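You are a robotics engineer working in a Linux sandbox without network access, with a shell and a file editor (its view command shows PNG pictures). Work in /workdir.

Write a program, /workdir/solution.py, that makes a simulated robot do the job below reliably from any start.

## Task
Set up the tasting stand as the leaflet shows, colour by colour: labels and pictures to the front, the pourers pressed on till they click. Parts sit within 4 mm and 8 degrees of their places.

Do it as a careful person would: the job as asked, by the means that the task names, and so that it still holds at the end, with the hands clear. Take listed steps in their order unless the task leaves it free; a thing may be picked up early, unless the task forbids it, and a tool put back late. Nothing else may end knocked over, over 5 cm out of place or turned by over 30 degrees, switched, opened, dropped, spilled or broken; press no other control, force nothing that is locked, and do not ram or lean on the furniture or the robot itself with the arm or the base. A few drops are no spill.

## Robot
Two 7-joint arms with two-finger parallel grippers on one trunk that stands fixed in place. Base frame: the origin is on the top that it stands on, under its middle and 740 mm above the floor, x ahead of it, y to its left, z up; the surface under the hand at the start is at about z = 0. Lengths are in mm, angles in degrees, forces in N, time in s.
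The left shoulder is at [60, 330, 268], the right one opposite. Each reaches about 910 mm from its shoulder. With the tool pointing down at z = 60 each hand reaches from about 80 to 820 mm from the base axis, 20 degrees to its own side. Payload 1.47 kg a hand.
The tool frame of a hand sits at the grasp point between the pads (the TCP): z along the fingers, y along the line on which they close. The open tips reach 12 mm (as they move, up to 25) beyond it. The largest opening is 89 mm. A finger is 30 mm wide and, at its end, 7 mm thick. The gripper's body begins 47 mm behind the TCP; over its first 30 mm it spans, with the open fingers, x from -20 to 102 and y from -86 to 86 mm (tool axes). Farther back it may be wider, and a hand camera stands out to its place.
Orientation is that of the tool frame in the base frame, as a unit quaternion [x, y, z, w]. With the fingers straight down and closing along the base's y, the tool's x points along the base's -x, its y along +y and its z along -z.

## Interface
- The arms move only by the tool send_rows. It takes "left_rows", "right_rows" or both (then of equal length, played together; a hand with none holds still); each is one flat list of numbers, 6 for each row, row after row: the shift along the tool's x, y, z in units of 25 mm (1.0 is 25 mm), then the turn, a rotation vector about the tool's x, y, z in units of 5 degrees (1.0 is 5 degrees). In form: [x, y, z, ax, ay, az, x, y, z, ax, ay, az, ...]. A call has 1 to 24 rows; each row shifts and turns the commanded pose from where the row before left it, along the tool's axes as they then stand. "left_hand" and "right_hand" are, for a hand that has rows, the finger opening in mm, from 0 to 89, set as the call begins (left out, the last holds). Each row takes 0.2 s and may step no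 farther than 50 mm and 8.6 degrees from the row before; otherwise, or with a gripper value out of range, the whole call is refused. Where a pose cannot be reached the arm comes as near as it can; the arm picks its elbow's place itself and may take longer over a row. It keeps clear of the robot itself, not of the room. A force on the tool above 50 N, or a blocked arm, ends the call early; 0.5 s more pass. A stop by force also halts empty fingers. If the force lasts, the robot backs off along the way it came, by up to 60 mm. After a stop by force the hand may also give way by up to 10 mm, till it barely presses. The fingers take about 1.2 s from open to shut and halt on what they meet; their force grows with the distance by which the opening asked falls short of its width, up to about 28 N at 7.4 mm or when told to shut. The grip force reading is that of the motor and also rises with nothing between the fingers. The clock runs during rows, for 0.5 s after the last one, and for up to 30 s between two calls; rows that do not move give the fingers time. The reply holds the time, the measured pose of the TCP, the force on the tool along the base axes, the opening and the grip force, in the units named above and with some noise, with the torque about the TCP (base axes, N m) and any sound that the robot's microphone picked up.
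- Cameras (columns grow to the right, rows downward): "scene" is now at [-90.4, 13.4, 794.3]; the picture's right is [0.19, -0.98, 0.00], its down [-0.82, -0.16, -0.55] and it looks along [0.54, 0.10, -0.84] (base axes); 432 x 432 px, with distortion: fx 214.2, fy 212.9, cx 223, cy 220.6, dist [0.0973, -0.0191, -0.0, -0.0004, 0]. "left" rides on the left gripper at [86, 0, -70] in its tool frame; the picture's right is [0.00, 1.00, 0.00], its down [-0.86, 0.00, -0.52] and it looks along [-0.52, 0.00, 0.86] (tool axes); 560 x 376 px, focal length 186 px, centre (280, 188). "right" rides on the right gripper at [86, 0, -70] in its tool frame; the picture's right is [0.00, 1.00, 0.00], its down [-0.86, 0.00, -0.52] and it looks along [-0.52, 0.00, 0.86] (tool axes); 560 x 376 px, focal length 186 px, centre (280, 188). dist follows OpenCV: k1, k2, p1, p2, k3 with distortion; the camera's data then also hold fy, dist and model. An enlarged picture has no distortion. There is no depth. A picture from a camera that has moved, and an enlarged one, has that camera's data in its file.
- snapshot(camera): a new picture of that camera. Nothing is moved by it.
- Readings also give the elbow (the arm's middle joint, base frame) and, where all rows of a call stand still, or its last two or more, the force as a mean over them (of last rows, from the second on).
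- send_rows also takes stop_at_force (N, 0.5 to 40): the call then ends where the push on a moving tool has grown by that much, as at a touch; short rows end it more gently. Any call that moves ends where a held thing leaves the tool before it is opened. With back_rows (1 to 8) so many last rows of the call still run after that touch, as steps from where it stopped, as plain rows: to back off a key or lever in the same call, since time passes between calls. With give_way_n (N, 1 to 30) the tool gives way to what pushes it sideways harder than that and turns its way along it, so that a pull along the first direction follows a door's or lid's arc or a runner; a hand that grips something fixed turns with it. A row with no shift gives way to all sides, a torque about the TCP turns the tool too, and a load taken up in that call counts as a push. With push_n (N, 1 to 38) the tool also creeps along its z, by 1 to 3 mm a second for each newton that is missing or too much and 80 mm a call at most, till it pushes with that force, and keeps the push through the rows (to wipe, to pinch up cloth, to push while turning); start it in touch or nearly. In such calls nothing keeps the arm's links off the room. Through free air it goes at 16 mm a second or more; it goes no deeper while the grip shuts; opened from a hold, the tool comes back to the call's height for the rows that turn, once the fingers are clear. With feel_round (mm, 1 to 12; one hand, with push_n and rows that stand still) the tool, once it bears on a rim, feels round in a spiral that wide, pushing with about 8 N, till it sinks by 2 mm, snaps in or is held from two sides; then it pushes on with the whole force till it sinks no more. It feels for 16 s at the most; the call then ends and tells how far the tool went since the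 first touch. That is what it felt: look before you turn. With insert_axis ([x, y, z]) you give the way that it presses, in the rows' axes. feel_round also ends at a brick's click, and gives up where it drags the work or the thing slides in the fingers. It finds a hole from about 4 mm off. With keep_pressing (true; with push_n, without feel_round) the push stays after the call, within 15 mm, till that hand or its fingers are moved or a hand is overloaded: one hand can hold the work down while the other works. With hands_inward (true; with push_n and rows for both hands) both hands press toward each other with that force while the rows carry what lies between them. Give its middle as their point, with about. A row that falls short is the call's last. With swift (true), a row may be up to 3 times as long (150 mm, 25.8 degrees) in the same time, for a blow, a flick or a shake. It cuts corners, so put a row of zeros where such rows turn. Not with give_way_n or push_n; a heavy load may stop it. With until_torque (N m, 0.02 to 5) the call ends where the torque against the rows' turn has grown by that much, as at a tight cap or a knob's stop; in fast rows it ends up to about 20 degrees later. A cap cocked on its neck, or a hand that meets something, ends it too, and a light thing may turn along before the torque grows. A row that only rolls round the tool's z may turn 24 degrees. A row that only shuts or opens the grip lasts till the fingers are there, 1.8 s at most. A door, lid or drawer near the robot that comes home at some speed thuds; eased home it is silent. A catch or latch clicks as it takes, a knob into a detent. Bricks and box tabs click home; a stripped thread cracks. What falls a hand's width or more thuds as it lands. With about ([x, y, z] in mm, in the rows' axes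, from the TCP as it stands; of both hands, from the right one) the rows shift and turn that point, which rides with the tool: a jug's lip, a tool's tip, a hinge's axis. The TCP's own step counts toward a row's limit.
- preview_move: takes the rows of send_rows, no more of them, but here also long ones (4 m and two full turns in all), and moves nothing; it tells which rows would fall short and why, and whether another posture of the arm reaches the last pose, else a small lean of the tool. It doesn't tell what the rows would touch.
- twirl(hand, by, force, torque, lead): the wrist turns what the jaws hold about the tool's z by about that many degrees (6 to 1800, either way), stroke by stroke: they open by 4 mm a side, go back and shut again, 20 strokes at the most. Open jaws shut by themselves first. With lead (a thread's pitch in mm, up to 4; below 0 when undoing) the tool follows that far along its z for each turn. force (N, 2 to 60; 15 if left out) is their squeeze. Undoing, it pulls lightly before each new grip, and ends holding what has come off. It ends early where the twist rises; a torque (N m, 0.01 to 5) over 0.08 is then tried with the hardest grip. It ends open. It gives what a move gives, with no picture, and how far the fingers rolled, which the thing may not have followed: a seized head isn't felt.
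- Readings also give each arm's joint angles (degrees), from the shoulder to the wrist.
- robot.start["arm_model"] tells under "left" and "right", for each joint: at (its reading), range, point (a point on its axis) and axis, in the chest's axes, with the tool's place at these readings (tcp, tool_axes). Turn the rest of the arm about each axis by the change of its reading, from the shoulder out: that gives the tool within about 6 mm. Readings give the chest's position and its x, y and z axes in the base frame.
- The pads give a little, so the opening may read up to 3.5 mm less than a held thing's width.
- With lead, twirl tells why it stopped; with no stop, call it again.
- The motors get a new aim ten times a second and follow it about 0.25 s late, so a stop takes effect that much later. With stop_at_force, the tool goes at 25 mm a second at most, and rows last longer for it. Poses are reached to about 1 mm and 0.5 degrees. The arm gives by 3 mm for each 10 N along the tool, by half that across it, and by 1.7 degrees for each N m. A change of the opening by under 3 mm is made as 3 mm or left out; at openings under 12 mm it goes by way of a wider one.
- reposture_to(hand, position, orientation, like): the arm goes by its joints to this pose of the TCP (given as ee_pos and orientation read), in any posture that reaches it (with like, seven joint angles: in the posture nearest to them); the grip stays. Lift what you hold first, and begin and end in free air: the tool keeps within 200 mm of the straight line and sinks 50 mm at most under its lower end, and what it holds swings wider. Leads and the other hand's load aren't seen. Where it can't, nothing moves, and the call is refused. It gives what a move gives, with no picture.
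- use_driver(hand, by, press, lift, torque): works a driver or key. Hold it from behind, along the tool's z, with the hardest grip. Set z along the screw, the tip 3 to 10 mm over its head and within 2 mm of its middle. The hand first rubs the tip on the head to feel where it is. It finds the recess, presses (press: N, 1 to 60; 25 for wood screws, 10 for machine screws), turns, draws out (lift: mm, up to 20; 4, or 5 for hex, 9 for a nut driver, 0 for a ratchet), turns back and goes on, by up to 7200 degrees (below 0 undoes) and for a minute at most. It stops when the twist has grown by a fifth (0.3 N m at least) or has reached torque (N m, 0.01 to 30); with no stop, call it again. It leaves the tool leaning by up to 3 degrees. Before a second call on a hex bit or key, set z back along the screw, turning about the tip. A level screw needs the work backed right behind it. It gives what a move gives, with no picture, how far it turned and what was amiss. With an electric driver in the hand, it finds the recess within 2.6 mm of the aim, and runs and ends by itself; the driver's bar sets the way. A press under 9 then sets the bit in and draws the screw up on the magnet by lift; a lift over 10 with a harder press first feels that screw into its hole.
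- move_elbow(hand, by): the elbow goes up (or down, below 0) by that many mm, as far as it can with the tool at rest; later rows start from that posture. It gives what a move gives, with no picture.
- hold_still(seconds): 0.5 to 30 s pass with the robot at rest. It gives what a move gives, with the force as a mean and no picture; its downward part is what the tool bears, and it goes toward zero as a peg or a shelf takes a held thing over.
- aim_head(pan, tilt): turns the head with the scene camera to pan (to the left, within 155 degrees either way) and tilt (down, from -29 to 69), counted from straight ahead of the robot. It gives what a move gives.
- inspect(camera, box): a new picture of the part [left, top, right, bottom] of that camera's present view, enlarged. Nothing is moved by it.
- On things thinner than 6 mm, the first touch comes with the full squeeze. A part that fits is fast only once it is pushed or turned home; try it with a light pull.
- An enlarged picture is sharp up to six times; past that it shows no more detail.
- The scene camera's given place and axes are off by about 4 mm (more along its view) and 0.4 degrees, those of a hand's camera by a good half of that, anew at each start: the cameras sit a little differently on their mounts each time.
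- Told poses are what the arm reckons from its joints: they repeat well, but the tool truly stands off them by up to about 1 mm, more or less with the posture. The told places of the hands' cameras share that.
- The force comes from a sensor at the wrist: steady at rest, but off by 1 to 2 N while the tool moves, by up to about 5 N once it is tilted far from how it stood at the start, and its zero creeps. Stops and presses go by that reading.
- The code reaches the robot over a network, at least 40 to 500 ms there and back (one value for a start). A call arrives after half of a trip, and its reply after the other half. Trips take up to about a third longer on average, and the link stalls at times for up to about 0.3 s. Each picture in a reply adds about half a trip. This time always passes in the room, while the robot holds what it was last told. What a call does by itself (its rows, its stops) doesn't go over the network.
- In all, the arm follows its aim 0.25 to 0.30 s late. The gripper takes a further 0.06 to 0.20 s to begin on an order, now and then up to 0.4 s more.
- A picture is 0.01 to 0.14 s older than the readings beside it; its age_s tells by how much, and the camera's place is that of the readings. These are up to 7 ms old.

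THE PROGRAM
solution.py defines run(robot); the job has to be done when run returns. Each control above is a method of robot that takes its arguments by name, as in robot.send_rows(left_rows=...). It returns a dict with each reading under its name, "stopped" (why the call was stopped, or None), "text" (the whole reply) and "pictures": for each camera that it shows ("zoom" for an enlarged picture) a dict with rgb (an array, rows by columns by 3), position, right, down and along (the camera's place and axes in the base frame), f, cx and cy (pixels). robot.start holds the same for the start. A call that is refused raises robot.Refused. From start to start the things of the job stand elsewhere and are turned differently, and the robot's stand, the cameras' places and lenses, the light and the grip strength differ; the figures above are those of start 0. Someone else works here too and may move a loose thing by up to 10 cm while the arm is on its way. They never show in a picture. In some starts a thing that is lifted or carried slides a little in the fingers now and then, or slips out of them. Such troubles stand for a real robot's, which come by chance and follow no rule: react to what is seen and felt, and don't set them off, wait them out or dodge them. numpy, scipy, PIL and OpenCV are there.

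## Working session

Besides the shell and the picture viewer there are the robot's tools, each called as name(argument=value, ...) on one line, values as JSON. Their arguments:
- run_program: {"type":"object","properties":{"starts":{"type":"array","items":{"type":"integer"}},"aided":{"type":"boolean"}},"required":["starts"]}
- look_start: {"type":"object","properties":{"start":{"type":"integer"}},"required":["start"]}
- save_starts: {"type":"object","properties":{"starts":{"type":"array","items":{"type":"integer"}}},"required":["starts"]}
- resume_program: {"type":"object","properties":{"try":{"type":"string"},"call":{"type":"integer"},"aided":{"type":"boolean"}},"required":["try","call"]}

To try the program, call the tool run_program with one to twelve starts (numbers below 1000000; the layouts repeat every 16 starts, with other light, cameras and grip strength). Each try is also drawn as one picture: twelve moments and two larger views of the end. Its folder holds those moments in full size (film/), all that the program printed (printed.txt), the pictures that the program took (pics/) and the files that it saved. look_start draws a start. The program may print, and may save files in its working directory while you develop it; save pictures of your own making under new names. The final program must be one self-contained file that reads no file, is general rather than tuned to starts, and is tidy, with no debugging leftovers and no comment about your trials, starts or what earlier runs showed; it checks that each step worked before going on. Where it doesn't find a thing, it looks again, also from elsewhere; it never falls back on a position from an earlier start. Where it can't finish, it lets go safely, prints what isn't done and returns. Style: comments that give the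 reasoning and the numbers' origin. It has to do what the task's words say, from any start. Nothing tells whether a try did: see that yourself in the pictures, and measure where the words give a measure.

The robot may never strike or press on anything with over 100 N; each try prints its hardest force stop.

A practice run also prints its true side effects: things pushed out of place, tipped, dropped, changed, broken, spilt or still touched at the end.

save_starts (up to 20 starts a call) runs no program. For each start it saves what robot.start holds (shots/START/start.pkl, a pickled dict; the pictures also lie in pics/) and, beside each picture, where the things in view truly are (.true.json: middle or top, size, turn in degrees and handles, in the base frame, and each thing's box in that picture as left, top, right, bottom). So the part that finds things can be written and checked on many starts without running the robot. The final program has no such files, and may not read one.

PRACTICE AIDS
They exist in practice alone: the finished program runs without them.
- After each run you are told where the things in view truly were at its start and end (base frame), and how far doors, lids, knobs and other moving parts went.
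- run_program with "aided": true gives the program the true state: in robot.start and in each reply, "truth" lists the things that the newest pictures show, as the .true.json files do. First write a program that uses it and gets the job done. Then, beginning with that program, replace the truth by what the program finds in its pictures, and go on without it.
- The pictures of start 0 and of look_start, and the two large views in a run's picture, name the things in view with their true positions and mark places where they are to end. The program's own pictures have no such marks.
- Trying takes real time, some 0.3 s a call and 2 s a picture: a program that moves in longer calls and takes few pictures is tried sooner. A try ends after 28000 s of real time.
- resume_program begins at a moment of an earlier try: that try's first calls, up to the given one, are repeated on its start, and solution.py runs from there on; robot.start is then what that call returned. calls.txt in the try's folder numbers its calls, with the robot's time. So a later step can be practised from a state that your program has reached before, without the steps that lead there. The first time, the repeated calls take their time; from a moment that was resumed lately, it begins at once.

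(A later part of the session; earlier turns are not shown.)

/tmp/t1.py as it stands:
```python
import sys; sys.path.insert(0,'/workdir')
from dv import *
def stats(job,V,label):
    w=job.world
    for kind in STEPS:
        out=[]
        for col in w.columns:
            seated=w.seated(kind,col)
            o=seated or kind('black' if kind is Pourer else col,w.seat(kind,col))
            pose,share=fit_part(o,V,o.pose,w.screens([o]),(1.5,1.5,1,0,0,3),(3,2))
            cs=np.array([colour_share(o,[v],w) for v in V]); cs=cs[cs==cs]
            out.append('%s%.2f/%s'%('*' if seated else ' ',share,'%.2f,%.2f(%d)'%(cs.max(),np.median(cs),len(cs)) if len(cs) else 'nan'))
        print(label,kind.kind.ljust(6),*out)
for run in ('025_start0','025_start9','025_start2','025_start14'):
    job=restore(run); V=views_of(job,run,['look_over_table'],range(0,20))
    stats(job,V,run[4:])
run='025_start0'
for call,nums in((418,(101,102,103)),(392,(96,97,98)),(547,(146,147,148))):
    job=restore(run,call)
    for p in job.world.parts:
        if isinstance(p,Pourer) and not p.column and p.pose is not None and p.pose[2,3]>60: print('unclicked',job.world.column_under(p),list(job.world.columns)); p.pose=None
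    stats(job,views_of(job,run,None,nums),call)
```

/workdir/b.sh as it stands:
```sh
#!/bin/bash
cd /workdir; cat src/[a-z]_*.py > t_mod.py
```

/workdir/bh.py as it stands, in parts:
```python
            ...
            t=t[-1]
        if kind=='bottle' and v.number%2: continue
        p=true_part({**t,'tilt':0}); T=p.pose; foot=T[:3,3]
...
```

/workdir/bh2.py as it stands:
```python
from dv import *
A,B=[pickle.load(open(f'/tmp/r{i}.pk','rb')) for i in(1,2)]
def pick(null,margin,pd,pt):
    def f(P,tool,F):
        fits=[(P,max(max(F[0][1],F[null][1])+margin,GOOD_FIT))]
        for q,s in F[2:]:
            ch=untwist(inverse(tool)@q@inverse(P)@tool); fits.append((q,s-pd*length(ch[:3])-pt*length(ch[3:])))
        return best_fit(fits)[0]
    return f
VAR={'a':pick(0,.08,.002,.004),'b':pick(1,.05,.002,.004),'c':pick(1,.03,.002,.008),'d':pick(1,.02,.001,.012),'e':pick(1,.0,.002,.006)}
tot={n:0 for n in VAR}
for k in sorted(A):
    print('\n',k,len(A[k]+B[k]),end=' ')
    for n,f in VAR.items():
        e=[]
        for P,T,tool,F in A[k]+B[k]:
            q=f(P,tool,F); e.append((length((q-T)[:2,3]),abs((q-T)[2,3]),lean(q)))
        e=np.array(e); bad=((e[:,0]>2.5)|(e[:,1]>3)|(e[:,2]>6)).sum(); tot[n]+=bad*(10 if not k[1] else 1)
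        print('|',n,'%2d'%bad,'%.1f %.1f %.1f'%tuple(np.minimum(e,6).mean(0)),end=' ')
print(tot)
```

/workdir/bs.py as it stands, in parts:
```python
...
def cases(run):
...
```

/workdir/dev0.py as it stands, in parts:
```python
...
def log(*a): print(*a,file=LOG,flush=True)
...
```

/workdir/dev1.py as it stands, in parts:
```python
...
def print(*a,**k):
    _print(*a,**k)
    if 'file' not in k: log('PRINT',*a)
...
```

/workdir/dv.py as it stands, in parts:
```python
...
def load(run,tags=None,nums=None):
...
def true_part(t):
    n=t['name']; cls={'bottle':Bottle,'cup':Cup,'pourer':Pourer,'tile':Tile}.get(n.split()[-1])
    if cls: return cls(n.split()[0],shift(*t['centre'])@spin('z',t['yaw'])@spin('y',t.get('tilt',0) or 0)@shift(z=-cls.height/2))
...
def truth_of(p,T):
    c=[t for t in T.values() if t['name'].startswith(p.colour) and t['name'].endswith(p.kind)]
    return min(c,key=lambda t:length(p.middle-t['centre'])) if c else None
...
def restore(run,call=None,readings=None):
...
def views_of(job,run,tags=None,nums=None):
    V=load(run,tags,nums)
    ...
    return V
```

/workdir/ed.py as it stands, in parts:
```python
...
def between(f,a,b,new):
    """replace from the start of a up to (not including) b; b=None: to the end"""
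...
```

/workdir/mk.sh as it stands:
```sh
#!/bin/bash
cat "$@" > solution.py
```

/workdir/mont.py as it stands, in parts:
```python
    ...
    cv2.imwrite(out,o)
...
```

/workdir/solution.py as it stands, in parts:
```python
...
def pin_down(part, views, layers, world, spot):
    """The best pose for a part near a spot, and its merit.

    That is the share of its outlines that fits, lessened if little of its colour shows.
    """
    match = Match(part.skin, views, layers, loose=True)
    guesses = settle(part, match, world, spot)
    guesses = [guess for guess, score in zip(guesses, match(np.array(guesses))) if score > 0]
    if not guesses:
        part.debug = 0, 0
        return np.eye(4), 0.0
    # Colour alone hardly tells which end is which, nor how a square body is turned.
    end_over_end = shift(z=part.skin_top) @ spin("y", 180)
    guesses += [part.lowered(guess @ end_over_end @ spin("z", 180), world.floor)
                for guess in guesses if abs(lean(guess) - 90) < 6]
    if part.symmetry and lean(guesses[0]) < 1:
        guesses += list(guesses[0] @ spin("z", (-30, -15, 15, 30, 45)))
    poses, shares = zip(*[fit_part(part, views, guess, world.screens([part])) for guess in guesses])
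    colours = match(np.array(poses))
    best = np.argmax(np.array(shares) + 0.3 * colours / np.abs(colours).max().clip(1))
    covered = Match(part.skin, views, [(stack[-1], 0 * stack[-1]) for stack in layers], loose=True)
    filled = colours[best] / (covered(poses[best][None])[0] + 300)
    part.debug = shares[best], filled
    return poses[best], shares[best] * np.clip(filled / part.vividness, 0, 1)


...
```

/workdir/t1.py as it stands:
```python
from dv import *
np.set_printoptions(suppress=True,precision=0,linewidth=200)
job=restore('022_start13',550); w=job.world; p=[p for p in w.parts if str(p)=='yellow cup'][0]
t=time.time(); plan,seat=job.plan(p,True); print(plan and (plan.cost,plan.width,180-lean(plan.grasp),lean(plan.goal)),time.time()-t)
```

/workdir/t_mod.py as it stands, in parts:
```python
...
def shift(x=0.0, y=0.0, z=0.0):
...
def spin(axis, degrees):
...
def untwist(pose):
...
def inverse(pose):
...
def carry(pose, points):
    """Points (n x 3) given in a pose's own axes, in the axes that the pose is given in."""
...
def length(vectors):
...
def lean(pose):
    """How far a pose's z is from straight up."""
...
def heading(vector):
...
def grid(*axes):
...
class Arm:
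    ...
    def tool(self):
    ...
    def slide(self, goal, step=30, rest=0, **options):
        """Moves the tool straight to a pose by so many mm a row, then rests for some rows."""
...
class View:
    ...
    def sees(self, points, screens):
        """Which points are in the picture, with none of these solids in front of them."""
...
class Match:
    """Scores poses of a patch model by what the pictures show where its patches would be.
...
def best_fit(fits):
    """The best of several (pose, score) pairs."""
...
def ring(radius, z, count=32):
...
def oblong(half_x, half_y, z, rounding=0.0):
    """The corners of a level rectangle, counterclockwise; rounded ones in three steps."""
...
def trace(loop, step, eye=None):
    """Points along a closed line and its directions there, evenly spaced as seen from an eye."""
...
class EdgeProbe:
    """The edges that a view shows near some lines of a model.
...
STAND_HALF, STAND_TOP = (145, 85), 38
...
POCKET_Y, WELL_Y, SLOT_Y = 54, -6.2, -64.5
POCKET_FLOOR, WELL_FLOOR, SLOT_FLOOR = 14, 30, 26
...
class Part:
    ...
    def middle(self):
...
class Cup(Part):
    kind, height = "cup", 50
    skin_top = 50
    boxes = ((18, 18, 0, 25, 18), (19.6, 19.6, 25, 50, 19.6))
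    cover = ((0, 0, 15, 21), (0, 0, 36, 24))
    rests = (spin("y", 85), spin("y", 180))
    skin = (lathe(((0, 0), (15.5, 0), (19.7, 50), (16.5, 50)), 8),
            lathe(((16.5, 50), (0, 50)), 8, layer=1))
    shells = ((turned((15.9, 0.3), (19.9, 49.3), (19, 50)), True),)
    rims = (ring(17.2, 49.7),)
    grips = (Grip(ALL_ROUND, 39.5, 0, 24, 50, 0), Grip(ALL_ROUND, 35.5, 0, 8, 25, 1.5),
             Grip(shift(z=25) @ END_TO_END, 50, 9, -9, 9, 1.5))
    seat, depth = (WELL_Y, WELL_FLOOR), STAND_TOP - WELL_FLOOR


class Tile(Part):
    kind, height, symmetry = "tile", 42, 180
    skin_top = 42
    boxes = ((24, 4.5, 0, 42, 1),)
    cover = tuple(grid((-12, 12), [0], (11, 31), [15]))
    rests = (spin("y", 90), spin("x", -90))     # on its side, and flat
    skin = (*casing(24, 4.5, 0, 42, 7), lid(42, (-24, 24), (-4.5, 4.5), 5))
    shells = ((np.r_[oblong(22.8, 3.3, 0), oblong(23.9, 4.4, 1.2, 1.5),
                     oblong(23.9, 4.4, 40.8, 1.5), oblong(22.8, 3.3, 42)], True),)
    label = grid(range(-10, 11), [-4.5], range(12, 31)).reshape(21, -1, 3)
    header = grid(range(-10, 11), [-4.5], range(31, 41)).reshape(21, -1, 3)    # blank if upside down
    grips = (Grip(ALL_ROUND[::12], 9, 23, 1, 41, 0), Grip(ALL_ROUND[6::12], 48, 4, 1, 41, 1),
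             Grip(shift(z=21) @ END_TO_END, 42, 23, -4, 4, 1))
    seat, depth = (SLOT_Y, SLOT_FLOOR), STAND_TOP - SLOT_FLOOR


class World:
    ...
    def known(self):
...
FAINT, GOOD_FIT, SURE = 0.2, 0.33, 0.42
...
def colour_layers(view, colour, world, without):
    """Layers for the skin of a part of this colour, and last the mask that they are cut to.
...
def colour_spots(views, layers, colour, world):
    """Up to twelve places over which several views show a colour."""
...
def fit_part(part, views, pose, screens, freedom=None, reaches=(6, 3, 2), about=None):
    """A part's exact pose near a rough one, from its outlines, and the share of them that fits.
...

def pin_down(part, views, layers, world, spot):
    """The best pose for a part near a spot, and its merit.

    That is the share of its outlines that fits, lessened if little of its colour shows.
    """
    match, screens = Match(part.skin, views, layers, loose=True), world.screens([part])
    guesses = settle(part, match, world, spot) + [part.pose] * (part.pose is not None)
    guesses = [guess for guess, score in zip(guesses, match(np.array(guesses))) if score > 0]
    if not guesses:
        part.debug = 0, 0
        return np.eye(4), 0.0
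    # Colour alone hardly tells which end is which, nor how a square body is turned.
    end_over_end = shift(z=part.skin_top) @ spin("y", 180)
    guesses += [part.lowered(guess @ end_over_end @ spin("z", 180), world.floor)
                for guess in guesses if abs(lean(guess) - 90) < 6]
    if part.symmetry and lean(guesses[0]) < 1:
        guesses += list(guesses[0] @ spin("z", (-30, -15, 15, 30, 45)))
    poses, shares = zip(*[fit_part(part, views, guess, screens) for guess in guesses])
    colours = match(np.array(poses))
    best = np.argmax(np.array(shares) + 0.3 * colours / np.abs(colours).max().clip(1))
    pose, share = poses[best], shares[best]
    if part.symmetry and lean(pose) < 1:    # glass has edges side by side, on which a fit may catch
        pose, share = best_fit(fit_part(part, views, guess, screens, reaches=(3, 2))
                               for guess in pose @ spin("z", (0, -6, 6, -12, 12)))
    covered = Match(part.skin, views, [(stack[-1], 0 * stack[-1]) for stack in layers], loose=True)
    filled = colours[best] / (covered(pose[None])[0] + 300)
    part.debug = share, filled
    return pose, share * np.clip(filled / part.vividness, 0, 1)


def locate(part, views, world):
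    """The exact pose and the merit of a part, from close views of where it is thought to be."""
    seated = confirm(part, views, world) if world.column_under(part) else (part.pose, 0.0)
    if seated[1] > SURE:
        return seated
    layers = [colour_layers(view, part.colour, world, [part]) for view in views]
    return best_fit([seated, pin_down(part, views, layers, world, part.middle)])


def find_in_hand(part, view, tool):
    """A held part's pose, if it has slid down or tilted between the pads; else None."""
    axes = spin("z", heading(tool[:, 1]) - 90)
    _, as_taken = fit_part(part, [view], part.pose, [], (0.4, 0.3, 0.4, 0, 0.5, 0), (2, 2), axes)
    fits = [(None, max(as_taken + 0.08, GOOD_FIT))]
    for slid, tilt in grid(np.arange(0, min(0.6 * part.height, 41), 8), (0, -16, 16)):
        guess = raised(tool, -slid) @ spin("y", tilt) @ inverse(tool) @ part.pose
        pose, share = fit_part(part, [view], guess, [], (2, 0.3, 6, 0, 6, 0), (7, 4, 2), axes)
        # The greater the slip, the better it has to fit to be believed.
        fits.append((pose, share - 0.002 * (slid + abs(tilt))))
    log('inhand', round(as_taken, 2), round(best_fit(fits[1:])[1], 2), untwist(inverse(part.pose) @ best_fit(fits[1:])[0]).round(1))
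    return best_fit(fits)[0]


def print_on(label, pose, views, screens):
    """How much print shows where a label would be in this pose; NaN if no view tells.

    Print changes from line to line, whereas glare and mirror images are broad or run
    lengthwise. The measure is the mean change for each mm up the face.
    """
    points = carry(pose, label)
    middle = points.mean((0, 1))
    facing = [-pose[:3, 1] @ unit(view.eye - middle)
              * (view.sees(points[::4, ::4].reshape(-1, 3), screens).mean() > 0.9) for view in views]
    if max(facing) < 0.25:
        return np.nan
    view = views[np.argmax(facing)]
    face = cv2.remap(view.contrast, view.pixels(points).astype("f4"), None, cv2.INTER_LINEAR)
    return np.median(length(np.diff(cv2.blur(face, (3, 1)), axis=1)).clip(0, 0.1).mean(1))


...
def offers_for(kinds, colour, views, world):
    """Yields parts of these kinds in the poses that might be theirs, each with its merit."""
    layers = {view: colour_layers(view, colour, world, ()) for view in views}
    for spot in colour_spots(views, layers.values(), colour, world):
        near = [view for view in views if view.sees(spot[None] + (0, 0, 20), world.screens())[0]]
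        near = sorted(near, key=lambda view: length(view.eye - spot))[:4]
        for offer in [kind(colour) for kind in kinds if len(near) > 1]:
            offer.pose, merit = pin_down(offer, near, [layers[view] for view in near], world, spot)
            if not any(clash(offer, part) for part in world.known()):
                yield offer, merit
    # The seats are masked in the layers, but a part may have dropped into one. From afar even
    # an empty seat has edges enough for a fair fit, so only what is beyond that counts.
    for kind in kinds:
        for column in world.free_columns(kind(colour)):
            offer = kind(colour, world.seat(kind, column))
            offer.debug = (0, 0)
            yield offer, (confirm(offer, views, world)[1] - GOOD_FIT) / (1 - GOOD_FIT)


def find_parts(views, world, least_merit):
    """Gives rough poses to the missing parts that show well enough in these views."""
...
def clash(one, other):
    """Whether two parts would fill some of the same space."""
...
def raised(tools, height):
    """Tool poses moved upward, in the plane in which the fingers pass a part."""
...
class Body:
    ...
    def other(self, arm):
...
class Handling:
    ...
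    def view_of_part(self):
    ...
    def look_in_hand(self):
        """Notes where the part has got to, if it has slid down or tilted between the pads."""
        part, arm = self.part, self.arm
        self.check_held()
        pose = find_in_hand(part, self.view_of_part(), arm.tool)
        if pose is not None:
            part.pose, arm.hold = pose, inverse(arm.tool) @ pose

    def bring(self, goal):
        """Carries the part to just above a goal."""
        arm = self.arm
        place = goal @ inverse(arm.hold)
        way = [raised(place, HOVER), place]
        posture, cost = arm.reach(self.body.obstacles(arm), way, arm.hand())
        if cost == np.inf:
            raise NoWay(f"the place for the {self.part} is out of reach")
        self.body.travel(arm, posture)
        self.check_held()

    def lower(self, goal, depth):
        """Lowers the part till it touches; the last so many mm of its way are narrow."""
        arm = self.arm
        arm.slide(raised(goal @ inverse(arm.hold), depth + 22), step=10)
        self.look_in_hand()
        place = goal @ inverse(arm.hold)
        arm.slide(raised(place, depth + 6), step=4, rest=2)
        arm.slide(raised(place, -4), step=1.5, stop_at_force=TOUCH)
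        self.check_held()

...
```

View /workdir/v/a.png

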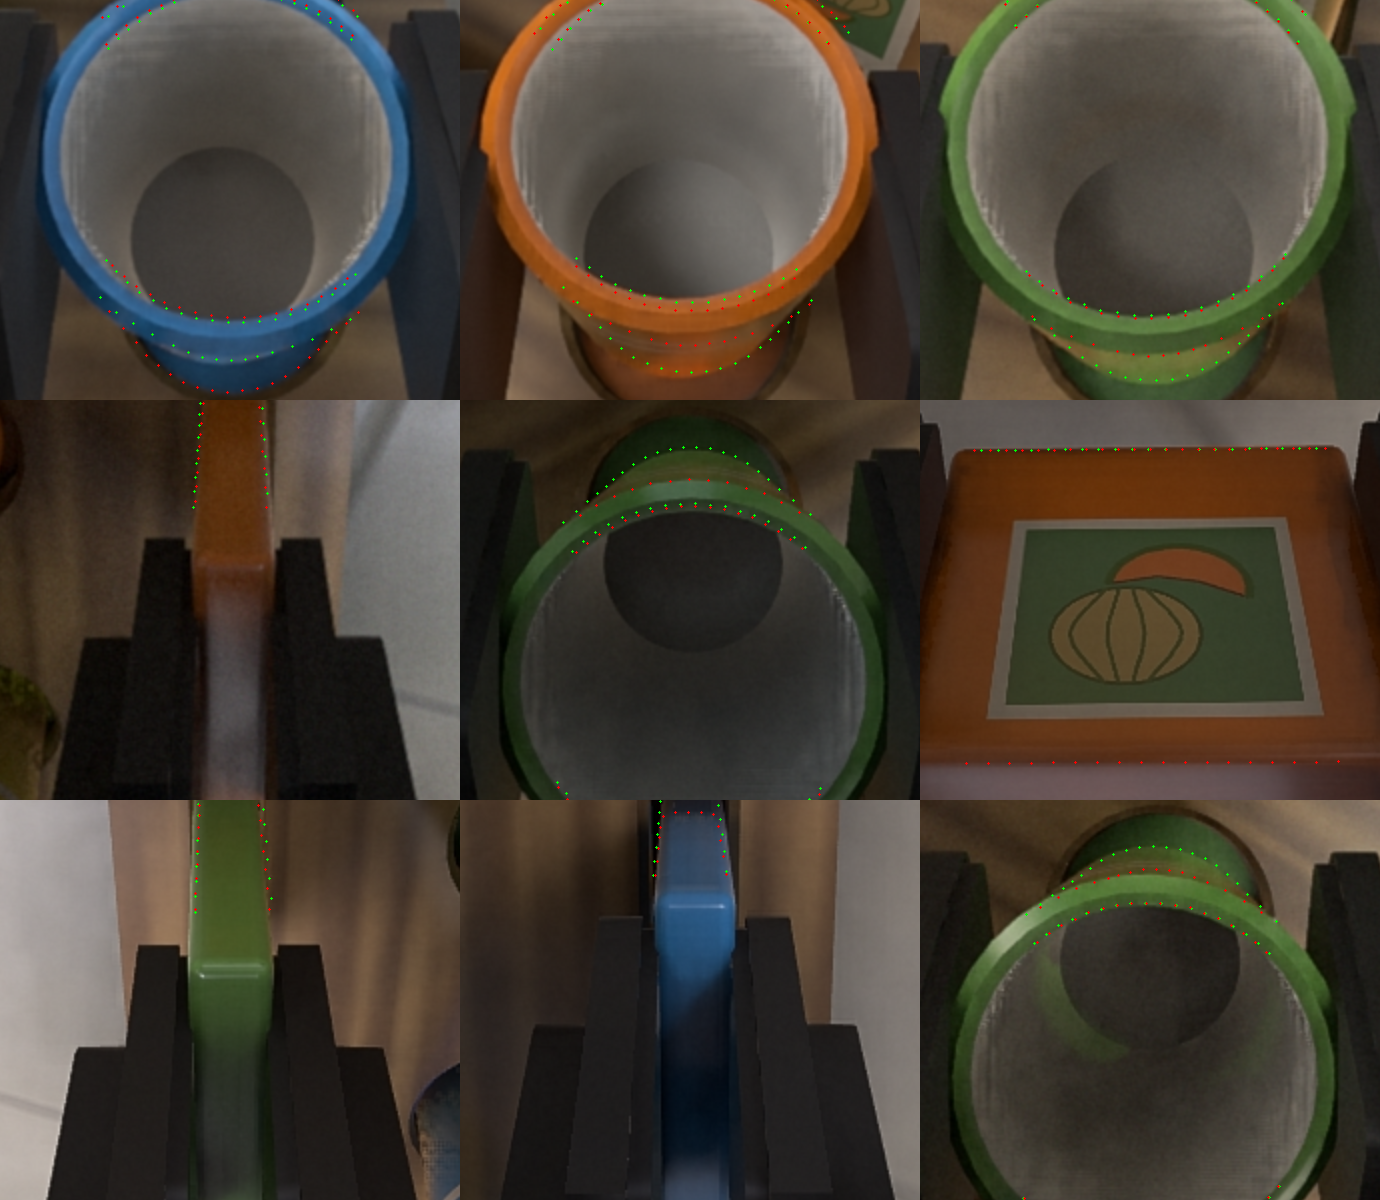

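```bash
cd /workdir; export OMP_NUM_THREADS=1; cat > /tmp/t4.py <<'E'
import sys; sys.path.insert(0,'/workdir')
from dv import *
C=[]
for run in '021_start4 021_start12 022_start11 025_start2 025_start14 025_start9 026_start0 026_start3'.split():
    for v in load(run,['cup']):
        col,kind=v.tag.split()[1:3]
        c=[t for t in v.truth.values() if t['name'].startswith(col) and t['name'].endswith(kind)]
        if not c or c[0]['tilt']>0.6: continue
        p=true_part({**c[0],'tilt':0}); T,s=fit_part(p,[v],p.pose,[],(1,1,.3,0,0,0),(2,2))
        eye=carry(inverse(T),[v.eye])[0]
        if s>0.55 and length(eye[:2])/eye[2]<0.55: C.append((v,T,eye))
print(len(C),sorted(round(float(length(e[:2])/e[2]),2) for _,_,e in C))
for z in range(0,14,2):
    row=[]
    for r in np.arange(11,16,.5):
        S=[]
        for v,T,eye in C:
            f=trace(ring(r,z),1.5); m=f[:,:3]+(eye-f[:,:3])*(50-z)/(eye[2]-z)
            pr=EdgeProbe(v,T,f[length(m[:,:2])<15.5],2)
            S+=list((pr.strength*np.exp(-(pr.offsets/.5)**2/2)).max(1))
        row.append(np.mean(S))
    print(z,np.round(row,2))
E
python /tmp/t4.py
```

```text
51 [0.13, 0.13, 0.15, 0.15, 0.15, 0.16, 0.18, 0.18, 0.2, 0.2, 0.23, 0.24, 0.24, 0.25, 0.25, 0.29, 0.33, 0.35, 0.36, 0.41, 0.42, 0.43, 0.43, 0.43, 0.43, 0.44, 0.44, 0.44, 0.44, 0.44, 0.44, 0.45, 0.45, 0.48, 0.49, 0.5, 0.51, 0.51, 0.51, 0.51, 0.51, 0.52, 0.52, 0.53, 0.53, 0.53, 0.53, 0.54, 0.54, 0.55, 0.55]
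0 [0.17 0.17 0.19 0.26 0.43 0.56 0.5  0.37 0.32 0.28]
2 [0.17 0.17 0.19 0.32 0.56 0.62 0.47 0.32 0.22 0.18]
4 [0.17 0.16 0.22 0.49 0.75 0.54 0.26 0.19 0.19 0.18]
6 [0.16 0.21 0.43 0.69 0.54 0.26 0.22 0.21 0.19 0.17]
8 [0.27 0.39 0.48 0.49 0.36 0.25 0.21 0.18 0.17 0.17]
10 [0.33 0.38 0.4  0.38 0.3  0.22 0.2  0.18 0.18 0.17]
12 [0.32 0.34 0.33 0.31 0.27 0.21 0.19 0.18 0.17 0.16]
```

```bash
cd /workdir; export OMP_NUM_THREADS=1; cat > /tmp/e.py <<'E'
import sys; sys.path.insert(0,'/workdir'); from ed import *
sub('d_world','''    seat, depth = (WELL_Y, WELL_FLOOR), STAND_TOP - WELL_FLOOR
''','''    seat, depth = (WELL_Y, WELL_FLOOR), STAND_TOP - WELL_FLOOR

    def probes(self, view, pose, reach, screens):
        """Its foot is lost against the disc of a well, so its dark floor is probed as well."""
        floor, eye = trace(ring(13, 4.3), 1.5), carry(inverse(pose), [view.eye])
        sights = eye - floor[:, :3]
        in_mouth = floor[:, :2] + sights[:, :2] * (self.height - 4.3) / sights[:, 2:].clip(1)
        return super().probes(view, pose, reach, screens) + [
            EdgeProbe(view, pose, floor[length(in_mouth) < 15.5], reach, None, screens)]
''')
sub('d_world','''    label = grid(range(-10, 11), [-4.5], range(12, 31))''','''    rims = (oblong(23.5, 4, 41.6),)
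    label = grid(range(-10, 11), [-4.5], range(12, 31))''')
E
python /tmp/e.py; ./b.sh; sed -i "s/if kind=='bottle' and v.number%2: continue/if kind in('bottle','pourer'): continue/" bh.py
(timeout 570 python bh.py /tmp/r1.pk 021_start4 021_start7 021_start12 022_start6 022_start11 025_start2 > /tmp/o1 2>&1 & timeout 570 python bh.py /tmp/r2.pk 025_start14 025_start9 026_start0 026_start13 026_start1 026_start3 > /tmp/o2 2>&1; wait); cat /tmp/o1 /tmp/o2; python bh2.py;  (python bs.py 021_start4 021_start7 021_start12 022_start6 022_start11 025_start2 > /tmp/o1 2>&1 &  python bs.py 025_start14 025_start9 026_start0 026_start13 026_start1 026_start3 > /tmp/o2 2>&1; wait); cat /tmp/o1 /tmp/o2 | grep -v bottle
```

```text
 ('cup', 0, 0) 44 | a  0 0.5 0.4 0.2 | b  0 0.5 0.2 0.1 | c  0 0.5 0.2 0.1 | d  0 0.5 0.2 0.1 | e  1 0.6 0.4 0.4 
 ('cup', 3, -4) 44 | a 10 1.3 0.6 1.5 | b  8 1.1 0.6 1.3 | c  9 1.2 0.6 1.4 | d 13 1.6 0.5 2.0 | e  8 1.1 0.6 1.3 
 ('cup', 4, 0) 44 | a  4 0.8 0.7 0.8 | b  7 0.6 0.9 0.6 | c  4 0.6 0.8 0.5 | d  4 0.6 0.7 0.5 | e  4 0.8 0.7 0.8 
 ('cup', 4, 6) 44 | a  4 1.1 0.7 0.9 | b  4 1.1 0.7 0.9 | c  5 1.2 1.0 1.2 | d  9 1.7 1.4 1.7 | e  3 1.1 0.8 0.9 
 ('cup', 10, -8) 44 | a 18 2.4 0.7 2.4 | b 18 2.4 0.7 2.4 | c 22 2.8 0.7 2.9 | d 25 3.2 0.7 3.3 | e 19 2.5 0.7 2.5 
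 ('cup', 21, 0) 44 | a  5 1.0 0.7 0.9 | b  5 1.0 0.7 0.9 | c  3 0.8 0.7 0.7 | d  3 0.8 0.7 0.7 | e  4 0.9 0.7 0.8 
 ('tile', 0, 0) 48 | a  3 0.7 0.4 0.6 | b  3 0.7 0.4 0.5 | c  3 0.8 0.5 0.8 | d  3 0.8 0.5 0.8 | e  4 0.9 0.7 1.0 
 ('tile', 3, -4) 48 | a  6 1.4 1.0 1.7 | b  7 1.4 1.0 1.8 | c  7 1.4 1.0 1.8 | d  7 1.4 1.0 1.8 | e  6 1.4 1.0 1.7 
 ('tile', 4, 0) 48 | a  3 0.6 0.8 0.9 | b  4 0.6 0.8 0.9 | c  3 0.6 0.7 0.9 | d  3 0.6 0.8 0.9 | e  3 0.7 0.7 1.0 
 ('tile', 4, 6) 48 | a  5 1.0 0.9 1.3 | b  5 1.0 0.9 1.3 | c  6 1.0 1.0 1.3 | d  7 1.1 1.0 1.4 | e  5 1.0 0.9 1.2 
 ('tile', 10, -8) 48 | a  4 1.0 0.9 1.3 | b  5 1.1 1.0 1.5 | c  5 1.1 1.0 1.5 | d  9 1.4 1.3 1.8 | e  4 1.0 0.9 1.4 
 ('tile', 21, 0) 48 | a  3 0.7 0.8 1.0 | b  3 0.7 0.7 1.1 | c  2 0.7 0.7 1.0 | d  2 0.7 0.7 0.9 | e  3 0.7 0.7 1.1 {'a': np.int64(92), 'b': np.int64(96), 'c': np.int64(96), 'd': np.int64(112), 'e': np.int64(109)}
021_start4 24 [0.94 0.26 0.69] 0.6 s each
021_start7 20 [0.65 0.24 0.65] 0.6 s each
   021_start12 122 orange cup err 2.2 0 merit 0.76 prior 1.9 0 tilt 85
021_start12 20 [0.82 0.43 0.66] 0.6 s each
022_start6 23 [0.91 0.57 0.66] 0.5 s each
022_start11 19 [0.86 0.29 0.68] 0.5 s each
025_start2 20 [0.65 0.41 0.7 ] 0.5 s each
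025_start14 17 [0.72 0.28 0.65] 0.6 s each
   025_start9 20 orange cup err 2.1 0 merit 0.79 prior 1.2 1 tilt 85
025_start9 22 [1.07 0.31 0.64] 0.6 s each
026_start0 22 [0.92 0.56 0.66] 0.7 s each
026_start13 19 [0.75 0.26 0.67] 0.6 s each
026_start1 17 [0.59 0.22 0.68] 0.6 s each
026_start3 20 [0.98 0.38 0.65] 0.6 s each
```

```bash
cd /workdir; export OMP_NUM_THREADS=1; cat > /tmp/e.py <<'E'
import sys; sys.path.insert(0,'/workdir'); from ed import *
between('e_find','def find_in_hand(','def print_on(','''def find_in_hand(part, view, tool):
    """A held part's pose. It is as it was, unless a slide or tilt between the pads fits better."""
    about = shift(*tool[:3, 3]) @ spin("z", heading(tool[:, 1]) - 90)
    _, as_taken = fit_part(part, [view], part.pose, [], (0.4, 0.3, 0.4, 0, 0.5, 0), (2, 2), about)
    fits = [(part.pose, max(as_taken + 0.08, GOOD_FIT))]
    for slid, tilt in grid(np.arange(0, min(0.6 * part.height, 37), 6), range(-8, 9, 4)):
        guess = shift(z=-slid) @ about @ spin("y", tilt) @ inverse(about) @ part.pose
        pose, share = fit_part(part, [view], guess, [], (0.8, 0.3, 6, 0, 4, 0), (5, 3, 2), about)
        # The greater the slip, the better it has to fit to be believed.
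        slip = untwist(inverse(about) @ pose @ inverse(part.pose) @ about)
        fits.append((pose, share - 0.002 * length(slip[:3]) - 0.004 * length(slip[3:])))
    log('inhand', round(as_taken, 2), round(best_fit(fits[1:])[1], 2), untwist(inverse(about) @ best_fit(fits[1:])[0] @ inverse(part.pose) @ about).round(1))
    return best_fit(fits)[0]


''')
between('i_hand','        pose = find_in_hand(','    def bring(','''        part.pose = find_in_hand(part, self.view_of_part(), arm.tool)
        arm.hold = inverse(arm.tool) @ part.pose

''')
sub('i_hand','''        arm.slide(raised(goal @ inverse(arm.hold), depth + 22), step=10)
''','''        arm.slide(raised(goal @ inverse(arm.hold), depth + 30), step=10)
''')
E
python /tmp/e.py; ./b.sh; python /tmp/t1.py | grep "cup\|tile"
```

```text
start0 cup     0.38/0.63,0.36(8)  0.36/0.62,0.36(8)  0.35/0.49,0.29(7)  0.35/0.60,0.35(7)
start0 tile    0.33/0.00,0.00(6)  0.34/0.06,0.01(9)  0.36/0.00,0.00(9)  0.33/0.00,0.00(8)
start9 cup     0.38/0.65,0.46(5)  0.35/0.56,0.40(7)  0.34/0.55,0.33(7)  0.35/0.54,0.36(8)
start9 tile    0.34/0.00,0.00(6)  0.38/0.07,0.01(6)  0.39/0.00,0.00(6)  0.41/0.38,0.00(8)
start2 cup     0.39/0.64,0.40(8)  0.36/0.62,0.50(7)  0.35/0.58,0.40(6)  0.33/0.62,0.39(6)
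start2 tile    0.33/0.02,0.00(7)  0.39/0.20,0.01(6)  0.33/0.00,0.00(4)  0.29/0.00,0.00(4)
start14 cup     0.39/0.53,0.33(5)  0.36/0.65,0.47(4)  0.36/0.65,0.52(6)  0.35/0.71,0.42(8)
start14 tile    0.30/0.00,0.00(4)  0.42/0.12,0.10(5)  0.31/0.00,0.00(6)  0.34/0.00,0.00(7)
418 cup     0.35/0.35,0.33(2)  0.30/0.45,0.37(2)  0.33/0.59,0.56(2)  0.35/0.58,0.49(3)
418 tile    0.30/0.00,0.00(3)  0.35/0.10,0.08(2)  0.30/0.00,0.00(3)  0.27/0.00,0.00(3)
392 cup     0.33/0.55,0.38(3)  0.36/0.59,0.47(3)  0.36/0.58,0.43(3)  0.32/0.50,0.36(3)
392 tile    0.40/0.00,0.00(3)  0.44/0.10,0.04(3)  0.34/0.00,0.00(3)  0.41/0.00,0.00(3)
547 cup     0.34/0.55,0.29(2)  0.32/0.51,0.39(2)  0.32/0.29,0.24(2)  0.33/0.45,0.43(3)
547 tile    0.28/0.00,0.00(3)  0.29/0.20,0.12(3)  0.27/0.00,0.00(3)  0.25/0.00,0.00(3)
```

```bash
cd /workdir; export OMP_NUM_THREADS=1; cat > bv.py <<'E'
# benchmark of the survey's find_parts against the poses of a run that went well
import sys; from dv import *
_so=t_mod.share_out; ALL={}
def so(parts,merits): ALL.update(merits); return _so(parts,merits)
t_mod.share_out=so
for run in sys.argv[1:]:
    job=restore(run); w=job.world; V=views_of(job,run,['look_over_table'],range(0,20)); ALL.clear()
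    old=[type(p)(p.colour,p.pose) for p in w.known()]
    for p in w.parts: p.pose=None
    t0=time.process_time(); find_parts(V,w,FAINT)
    ok=lambda o:any(str(q)==str(o) and length(q.middle-o.middle)<8 and abs(lean(q.pose)-lean(o.pose))<25 for q in old)
    print(run,'cpu %d'%(time.process_time()-t0),'wrong',[str(p) for p in w.parts if p.pose is None or not ok(p)],'least true',[(p.kind,round(float(p.debug[0]),2)) for p in sorted(w.known(),key=lambda p:p.debug[0])[:2]],
      'best false',[(str(o),round(float(m),2)) for o,m in sorted(ALL.items(),key=lambda x:-x[1]) if not ok(o)][:3],flush=True)
E
(python bv.py 021_start4 021_start7 021_start12 022_start6 022_start11 025_start2 > /tmp/o1 2>&1 &  python bv.py 025_start14 025_start9 026_start0 026_start13 026_start1 026_start3 > /tmp/o2 2>&1; wait); cat /tmp/o1 /tmp/o2
```

```text
021_start4 cpu 84 wrong ['green tile'] least true [('cup', 0.67), ('cup', 0.67)] best false [('blue cup', 0.71), ('blue cup', 0.7), ('green tile', 0.69)]
021_start7 cpu 66 wrong [] least true [('bottle', 0.51), ('cup', 0.67)] best false [('orange cup', 0.6), ('blue tile', 0.57), ('orange tile', 0.55)]
021_start12 cpu 86 wrong ['green tile'] least true [('tile', 0.67), ('bottle', 0.68)] best false [('blue cup', 0.68), ('green tile', 0.67), ('orange tile', 0.64)]
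022_start6 cpu 98 wrong [] least true [('cup', 0.64), ('bottle', 0.64)] best false [('blue cup', 0.69), ('orange tile', 0.6), ('orange tile', 0.6)]
022_start11 cpu 79 wrong [] least true [('cup', 0.67), ('tile', 0.7)] best false [('yellow bottle', 0.69), ('orange tile', 0.57), ('orange tile', 0.57)]
025_start2 cpu 73 wrong [] least true [('bottle', 0.68), ('cup', 0.69)] best false [('blue tile', 0.67), ('blue tile', 0.64), ('blue cup', 0.58)]
025_start14 cpu 88 wrong [] least true [('bottle', 0.67), ('bottle', 0.67)] best false [('green cup', 0.63), ('yellow tile', 0.56), ('green cup', 0.55)]
025_start9 cpu 98 wrong ['black pourer'] least true [('bottle', 0.66), ('tile', 0.71)] best false [('black pourer', 0.73), ('yellow cup', 0.65), ('blue cup', 0.64)]
026_start0 cpu 83 wrong [] least true [('pourer', 0.69), ('pourer', 0.69)] best false [('blue cup', 0.71), ('blue cup', 0.7), ('yellow cup', 0.63)]
026_start13 cpu 79 wrong ['green tile'] least true [('bottle', 0.62), ('bottle', 0.71)] best false [('green tile', 0.74), ('yellow tile', 0.72), ('yellow tile', 0.72)]
026_start1 cpu 92 wrong [] least true [('tile', 0.69), ('pourer', 0.71)] best false [('orange tile', 0.56), ('orange cup', 0.55), ('orange tile', 0.54)]
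026_start3 cpu 78 wrong [] least true [('tile', 0.62), ('bottle', 0.7)] best false [('blue cup', 0.66), ('blue tile', 0.59), ('blue tile', 0.59)]
```

```bash
cd /workdir; export OMP_NUM_THREADS=1; cat >> bv.py <<'E'
    T=views_of(job,run,None,[19])[0].truth
    for p in w.known():
        if not ok(p):
            t=truth_of(p,T); q=min((q for q in old if str(q)==str(p)),key=lambda q:length(q.middle-p.middle))
            print('    ',p,p.middle.round(),round(lean(p.pose)),np.round(p.debug,2),'old',q.middle.round(),round(lean(q.pose)),'truth',t['centre'],t['tilt'],[(round(lean(o.pose)),round(float(m),2)) for o,m in ALL.items() if str(o)==str(p) and length(o.middle-p.middle)<10])
E
(python bv.py 021_start4 021_start12 > /tmp/o1 2>&1 &  python bv.py 025_start9  026_start13 > /tmp/o2 2>&1; wait); cat /tmp/o1 /tmp/o2; grep -h "^found" runs/02[1-6]*/log.txt | cut -c1-200 | awk '{print $14,$15,$16,$17}' | tr '\n' ' '
```

```text
021_start4 cpu 86 wrong ['green tile'] least true [('cup', 0.67), ('cup', 0.67)] best false [('blue cup', 0.71), ('blue cup', 0.7), ('green tile', 0.69)]
     green tile [ 246. -185.   30.] 0 [0.69 0.69 0.44] old [473. 186.   9.] 86 truth [246.0, -186.0, 30.0] 0 [(0, 0.69)]
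021_start12 cpu 90 wrong ['green tile'] least true [('tile', 0.67), ('bottle', 0.68)] best false [('green tile', 0.67), ('blue cup', 0.66), ('orange tile', 0.65)]
     green tile [ 221. -156.   31.] 0 [0.67 0.67 0.38] old [393. 199.  35.] 89 truth [222.0, -156.0, 30.0] 0 [(0, 0.67)]
025_start9 cpu 101 wrong ['black pourer'] least true [('bottle', 0.66), ('tile', 0.71)] best false [('black pourer', 0.73), ('yellow cup', 0.65), ('blue cup', 0.64)]
     black pourer [ 302. -300.   36.] 0 [0.73 0.73 0.56] old [ 371. -313.   37.] 0 truth [370.0, -312.0, 36.0] 0 [(0, 0.73)]
026_start13 cpu 78 wrong ['green tile'] least true [('bottle', 0.62), ('bottle', 0.71)] best false [('green tile', 0.73), ('yellow tile', 0.72), ('yellow tile', 0.72)]
     green tile [ 195. -183.   30.] 0 [0.73 0.73 0.43] old [ 200. -192.   12.] 88 truth [194.0, -184.0, 30.0] 0 [(0, 0.68), (0, 0.73)]
0.69, 0.69, 0.46, 0.76] 0.71, 0.51, 0.49, 0.75] 0.68, 0.7, 0.5, 0.75] 0.77, 0.69, 0.49, 0.77] 0.76, 0.64, 0.61, 0.77] 0.69, 0.67, 0.52, 0.66] 0.7, 0.69, 0.64, 0.73] 0.81, 0.71, 0.57, 0.75] 0.73, 0.64, 0.58, 0.71] 0.75, 0.73, 0.52, 0.79] 0.69, 0.69, 0.63, 0.76] 0.85, 0.71, 0.5, 0.78] 0.82, 0.64, 0.56, 0.77] 0.72, 0.43, 0.58, 0.74] 
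```

```bash
cd /workdir; export OMP_NUM_THREADS=1; cat > /tmp/t5.py <<'E'
import sys; sys.path.insert(0,'/workdir')
from bs import *
R={}
for run in sys.argv[1:]:
    for job,p,V,t,n in cases(run):
        if p.kind=='pourer': continue
        w=job.world; own=locate(p,V,w)[1]; mid=p.middle; p.pose=None
        for K in (Bottle,Cup,Tile):
            if K is type(p): continue
            o=K(p.colour); m=pin_down(o,V,[colour_layers(v,p.colour,w,[p]) for v in V],w,mid)[1]
            R.setdefault((p.kind,K.kind),[]).append((round(float(m),2),round(float(own),2)))
for k in R: print(k,len(R[k]),np.median(R[k],0),sorted(R[k])[-4:])
E
(python /tmp/t5.py 021_start4 021_start7 021_start12 022_start6  > /tmp/o1 2>&1 &  python /tmp/t5.py 025_start9 026_start0 026_start13 026_start3 > /tmp/o2 2>&1; wait); cat /tmp/o1 /tmp/o2
```

```text
('bottle', 'cup') 31 [0.21 0.58] [(0.4, 0.55), (0.41, 0.69), (0.45, 0.75), (0.47, 0.56)]
('bottle', 'tile') 31 [0.31 0.58] [(0.39, 0.55), (0.39, 0.61), (0.41, 0.55), (0.46, 0.59)]
('cup', 'bottle') 20 [0.1   0.695] [(0.25, 0.71), (0.27, 0.71), (0.33, 0.75), (0.34, 0.76)]
('cup', 'tile') 20 [0.19  0.695] [(0.43, 0.76), (0.44, 0.71), (0.48, 0.75), (0.49, 0.71)]
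('tile', 'bottle') 16 [0.225 0.71 ] [(0.24, 0.74), (0.25, 0.71), (0.27, 0.72), (0.27, 0.74)]
('tile', 'cup') 16 [0.23 0.71] [(0.26, 0.71), (0.27, 0.74), (0.28, 0.72), (0.37, 0.72)]
('cup', 'bottle') 18 [0.085 0.68 ] [(0.14, 0.7), (0.16, 0.8), (0.2, 0.8), (0.26, 0.79)]
('cup', 'tile') 18 [0.16 0.68] [(0.4, 0.8), (0.42, 0.7), (0.44, 0.79), (0.51, 0.8)]
('bottle', 'cup') 35 [0.22 0.59] [(0.38, 0.62), (0.39, 0.61), (0.42, 0.59), (0.43, 0.63)]
('bottle', 'tile') 35 [0.35 0.59] [(0.42, 0.59), (0.43, 0.59), (0.44, 0.6), (0.45, 0.6)]
('tile', 'bottle') 16 [0.205 0.69 ] [(0.29, 0.78), (0.3, 0.57), (0.3, 0.77), (0.3, 0.77)]
('tile', 'cup') 16 [0.255 0.69 ] [(0.28, 0.74), (0.3, 0.66), (0.31, 0.76), (0.33, 0.68)]
```

```bash
cd /workdir; export OMP_NUM_THREADS=1; cat > /tmp/e.py <<'E'
import sys; sys.path.insert(0,'/workdir'); from ed import *
sub('e_find','def pin_down(part, views, layers, world, spot):','def pin_down(part, views, layers, world, spot, screens):')
sub('e_find','''    match, screens = Match(part.skin, views, layers, loose=True), world.screens([part])
''','''    match = Match(part.skin, views, layers, loose=True)
''')
sub('e_find','''    return best_fit([seated, pin_down(part, views, layers, world, part.middle)])
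''','''    fit = functools.partial(pin_down, views=views, layers=layers, world=world, spot=part.middle,
                            screens=world.screens([part]))
    pose, merit = best_fit([seated, fit(part)])
    # On another part of the same colour its outlines fit by up to 0.5, but that one's fit better.
    rivals = {type(other) for other in world.parts if other.colour == part.colour} - {type(part)}
    if merit < 0.55 and any(fit(kind(part.colour))[1] > merit + 0.08 for kind in rivals):
        return pose, 0.0
    return pose, merit
''')
between('e_find','''    layers = {view: colour_layers(view, colour, world, ()) for view in views}
''','''            if not any(clash(offer''','''    layers = {view: colour_layers(view, colour, world, ()) for view in views}
    screens = world.screens()
    for spot in colour_spots(views, layers.values(), colour, world):
        near = [view for view in views if view.sees(spot[None] + (0, 0, 20), screens)[0]]
        near = sorted(near, key=lambda view: length(view.eye - spot))[:4]
        for offer in [kind(colour) for kind in kinds if len(near) > 1]:
            offer.pose, merit = pin_down(offer, near, [layers[view] for view in near], world, spot,
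                                         screens)
''')
E
python /tmp/e.py; ./b.sh; python bs.py 025_start9; ./mk.sh t_mod.py dev0.py dev1.py
```

```text
   025_start9 20 orange cup err 2.1 0 merit 0.79 prior 1.2 1 tilt 85
   025_start9 41 yellow bottle err 2.2 1 merit 0.51 prior 2.7 0 tilt 90
   025_start9 72 blue bottle err 2.2 1 merit 0.59 prior 1.7 0 tilt 90
025_start9 22 [1.09 0.31 0.64] 0.8 s each
```

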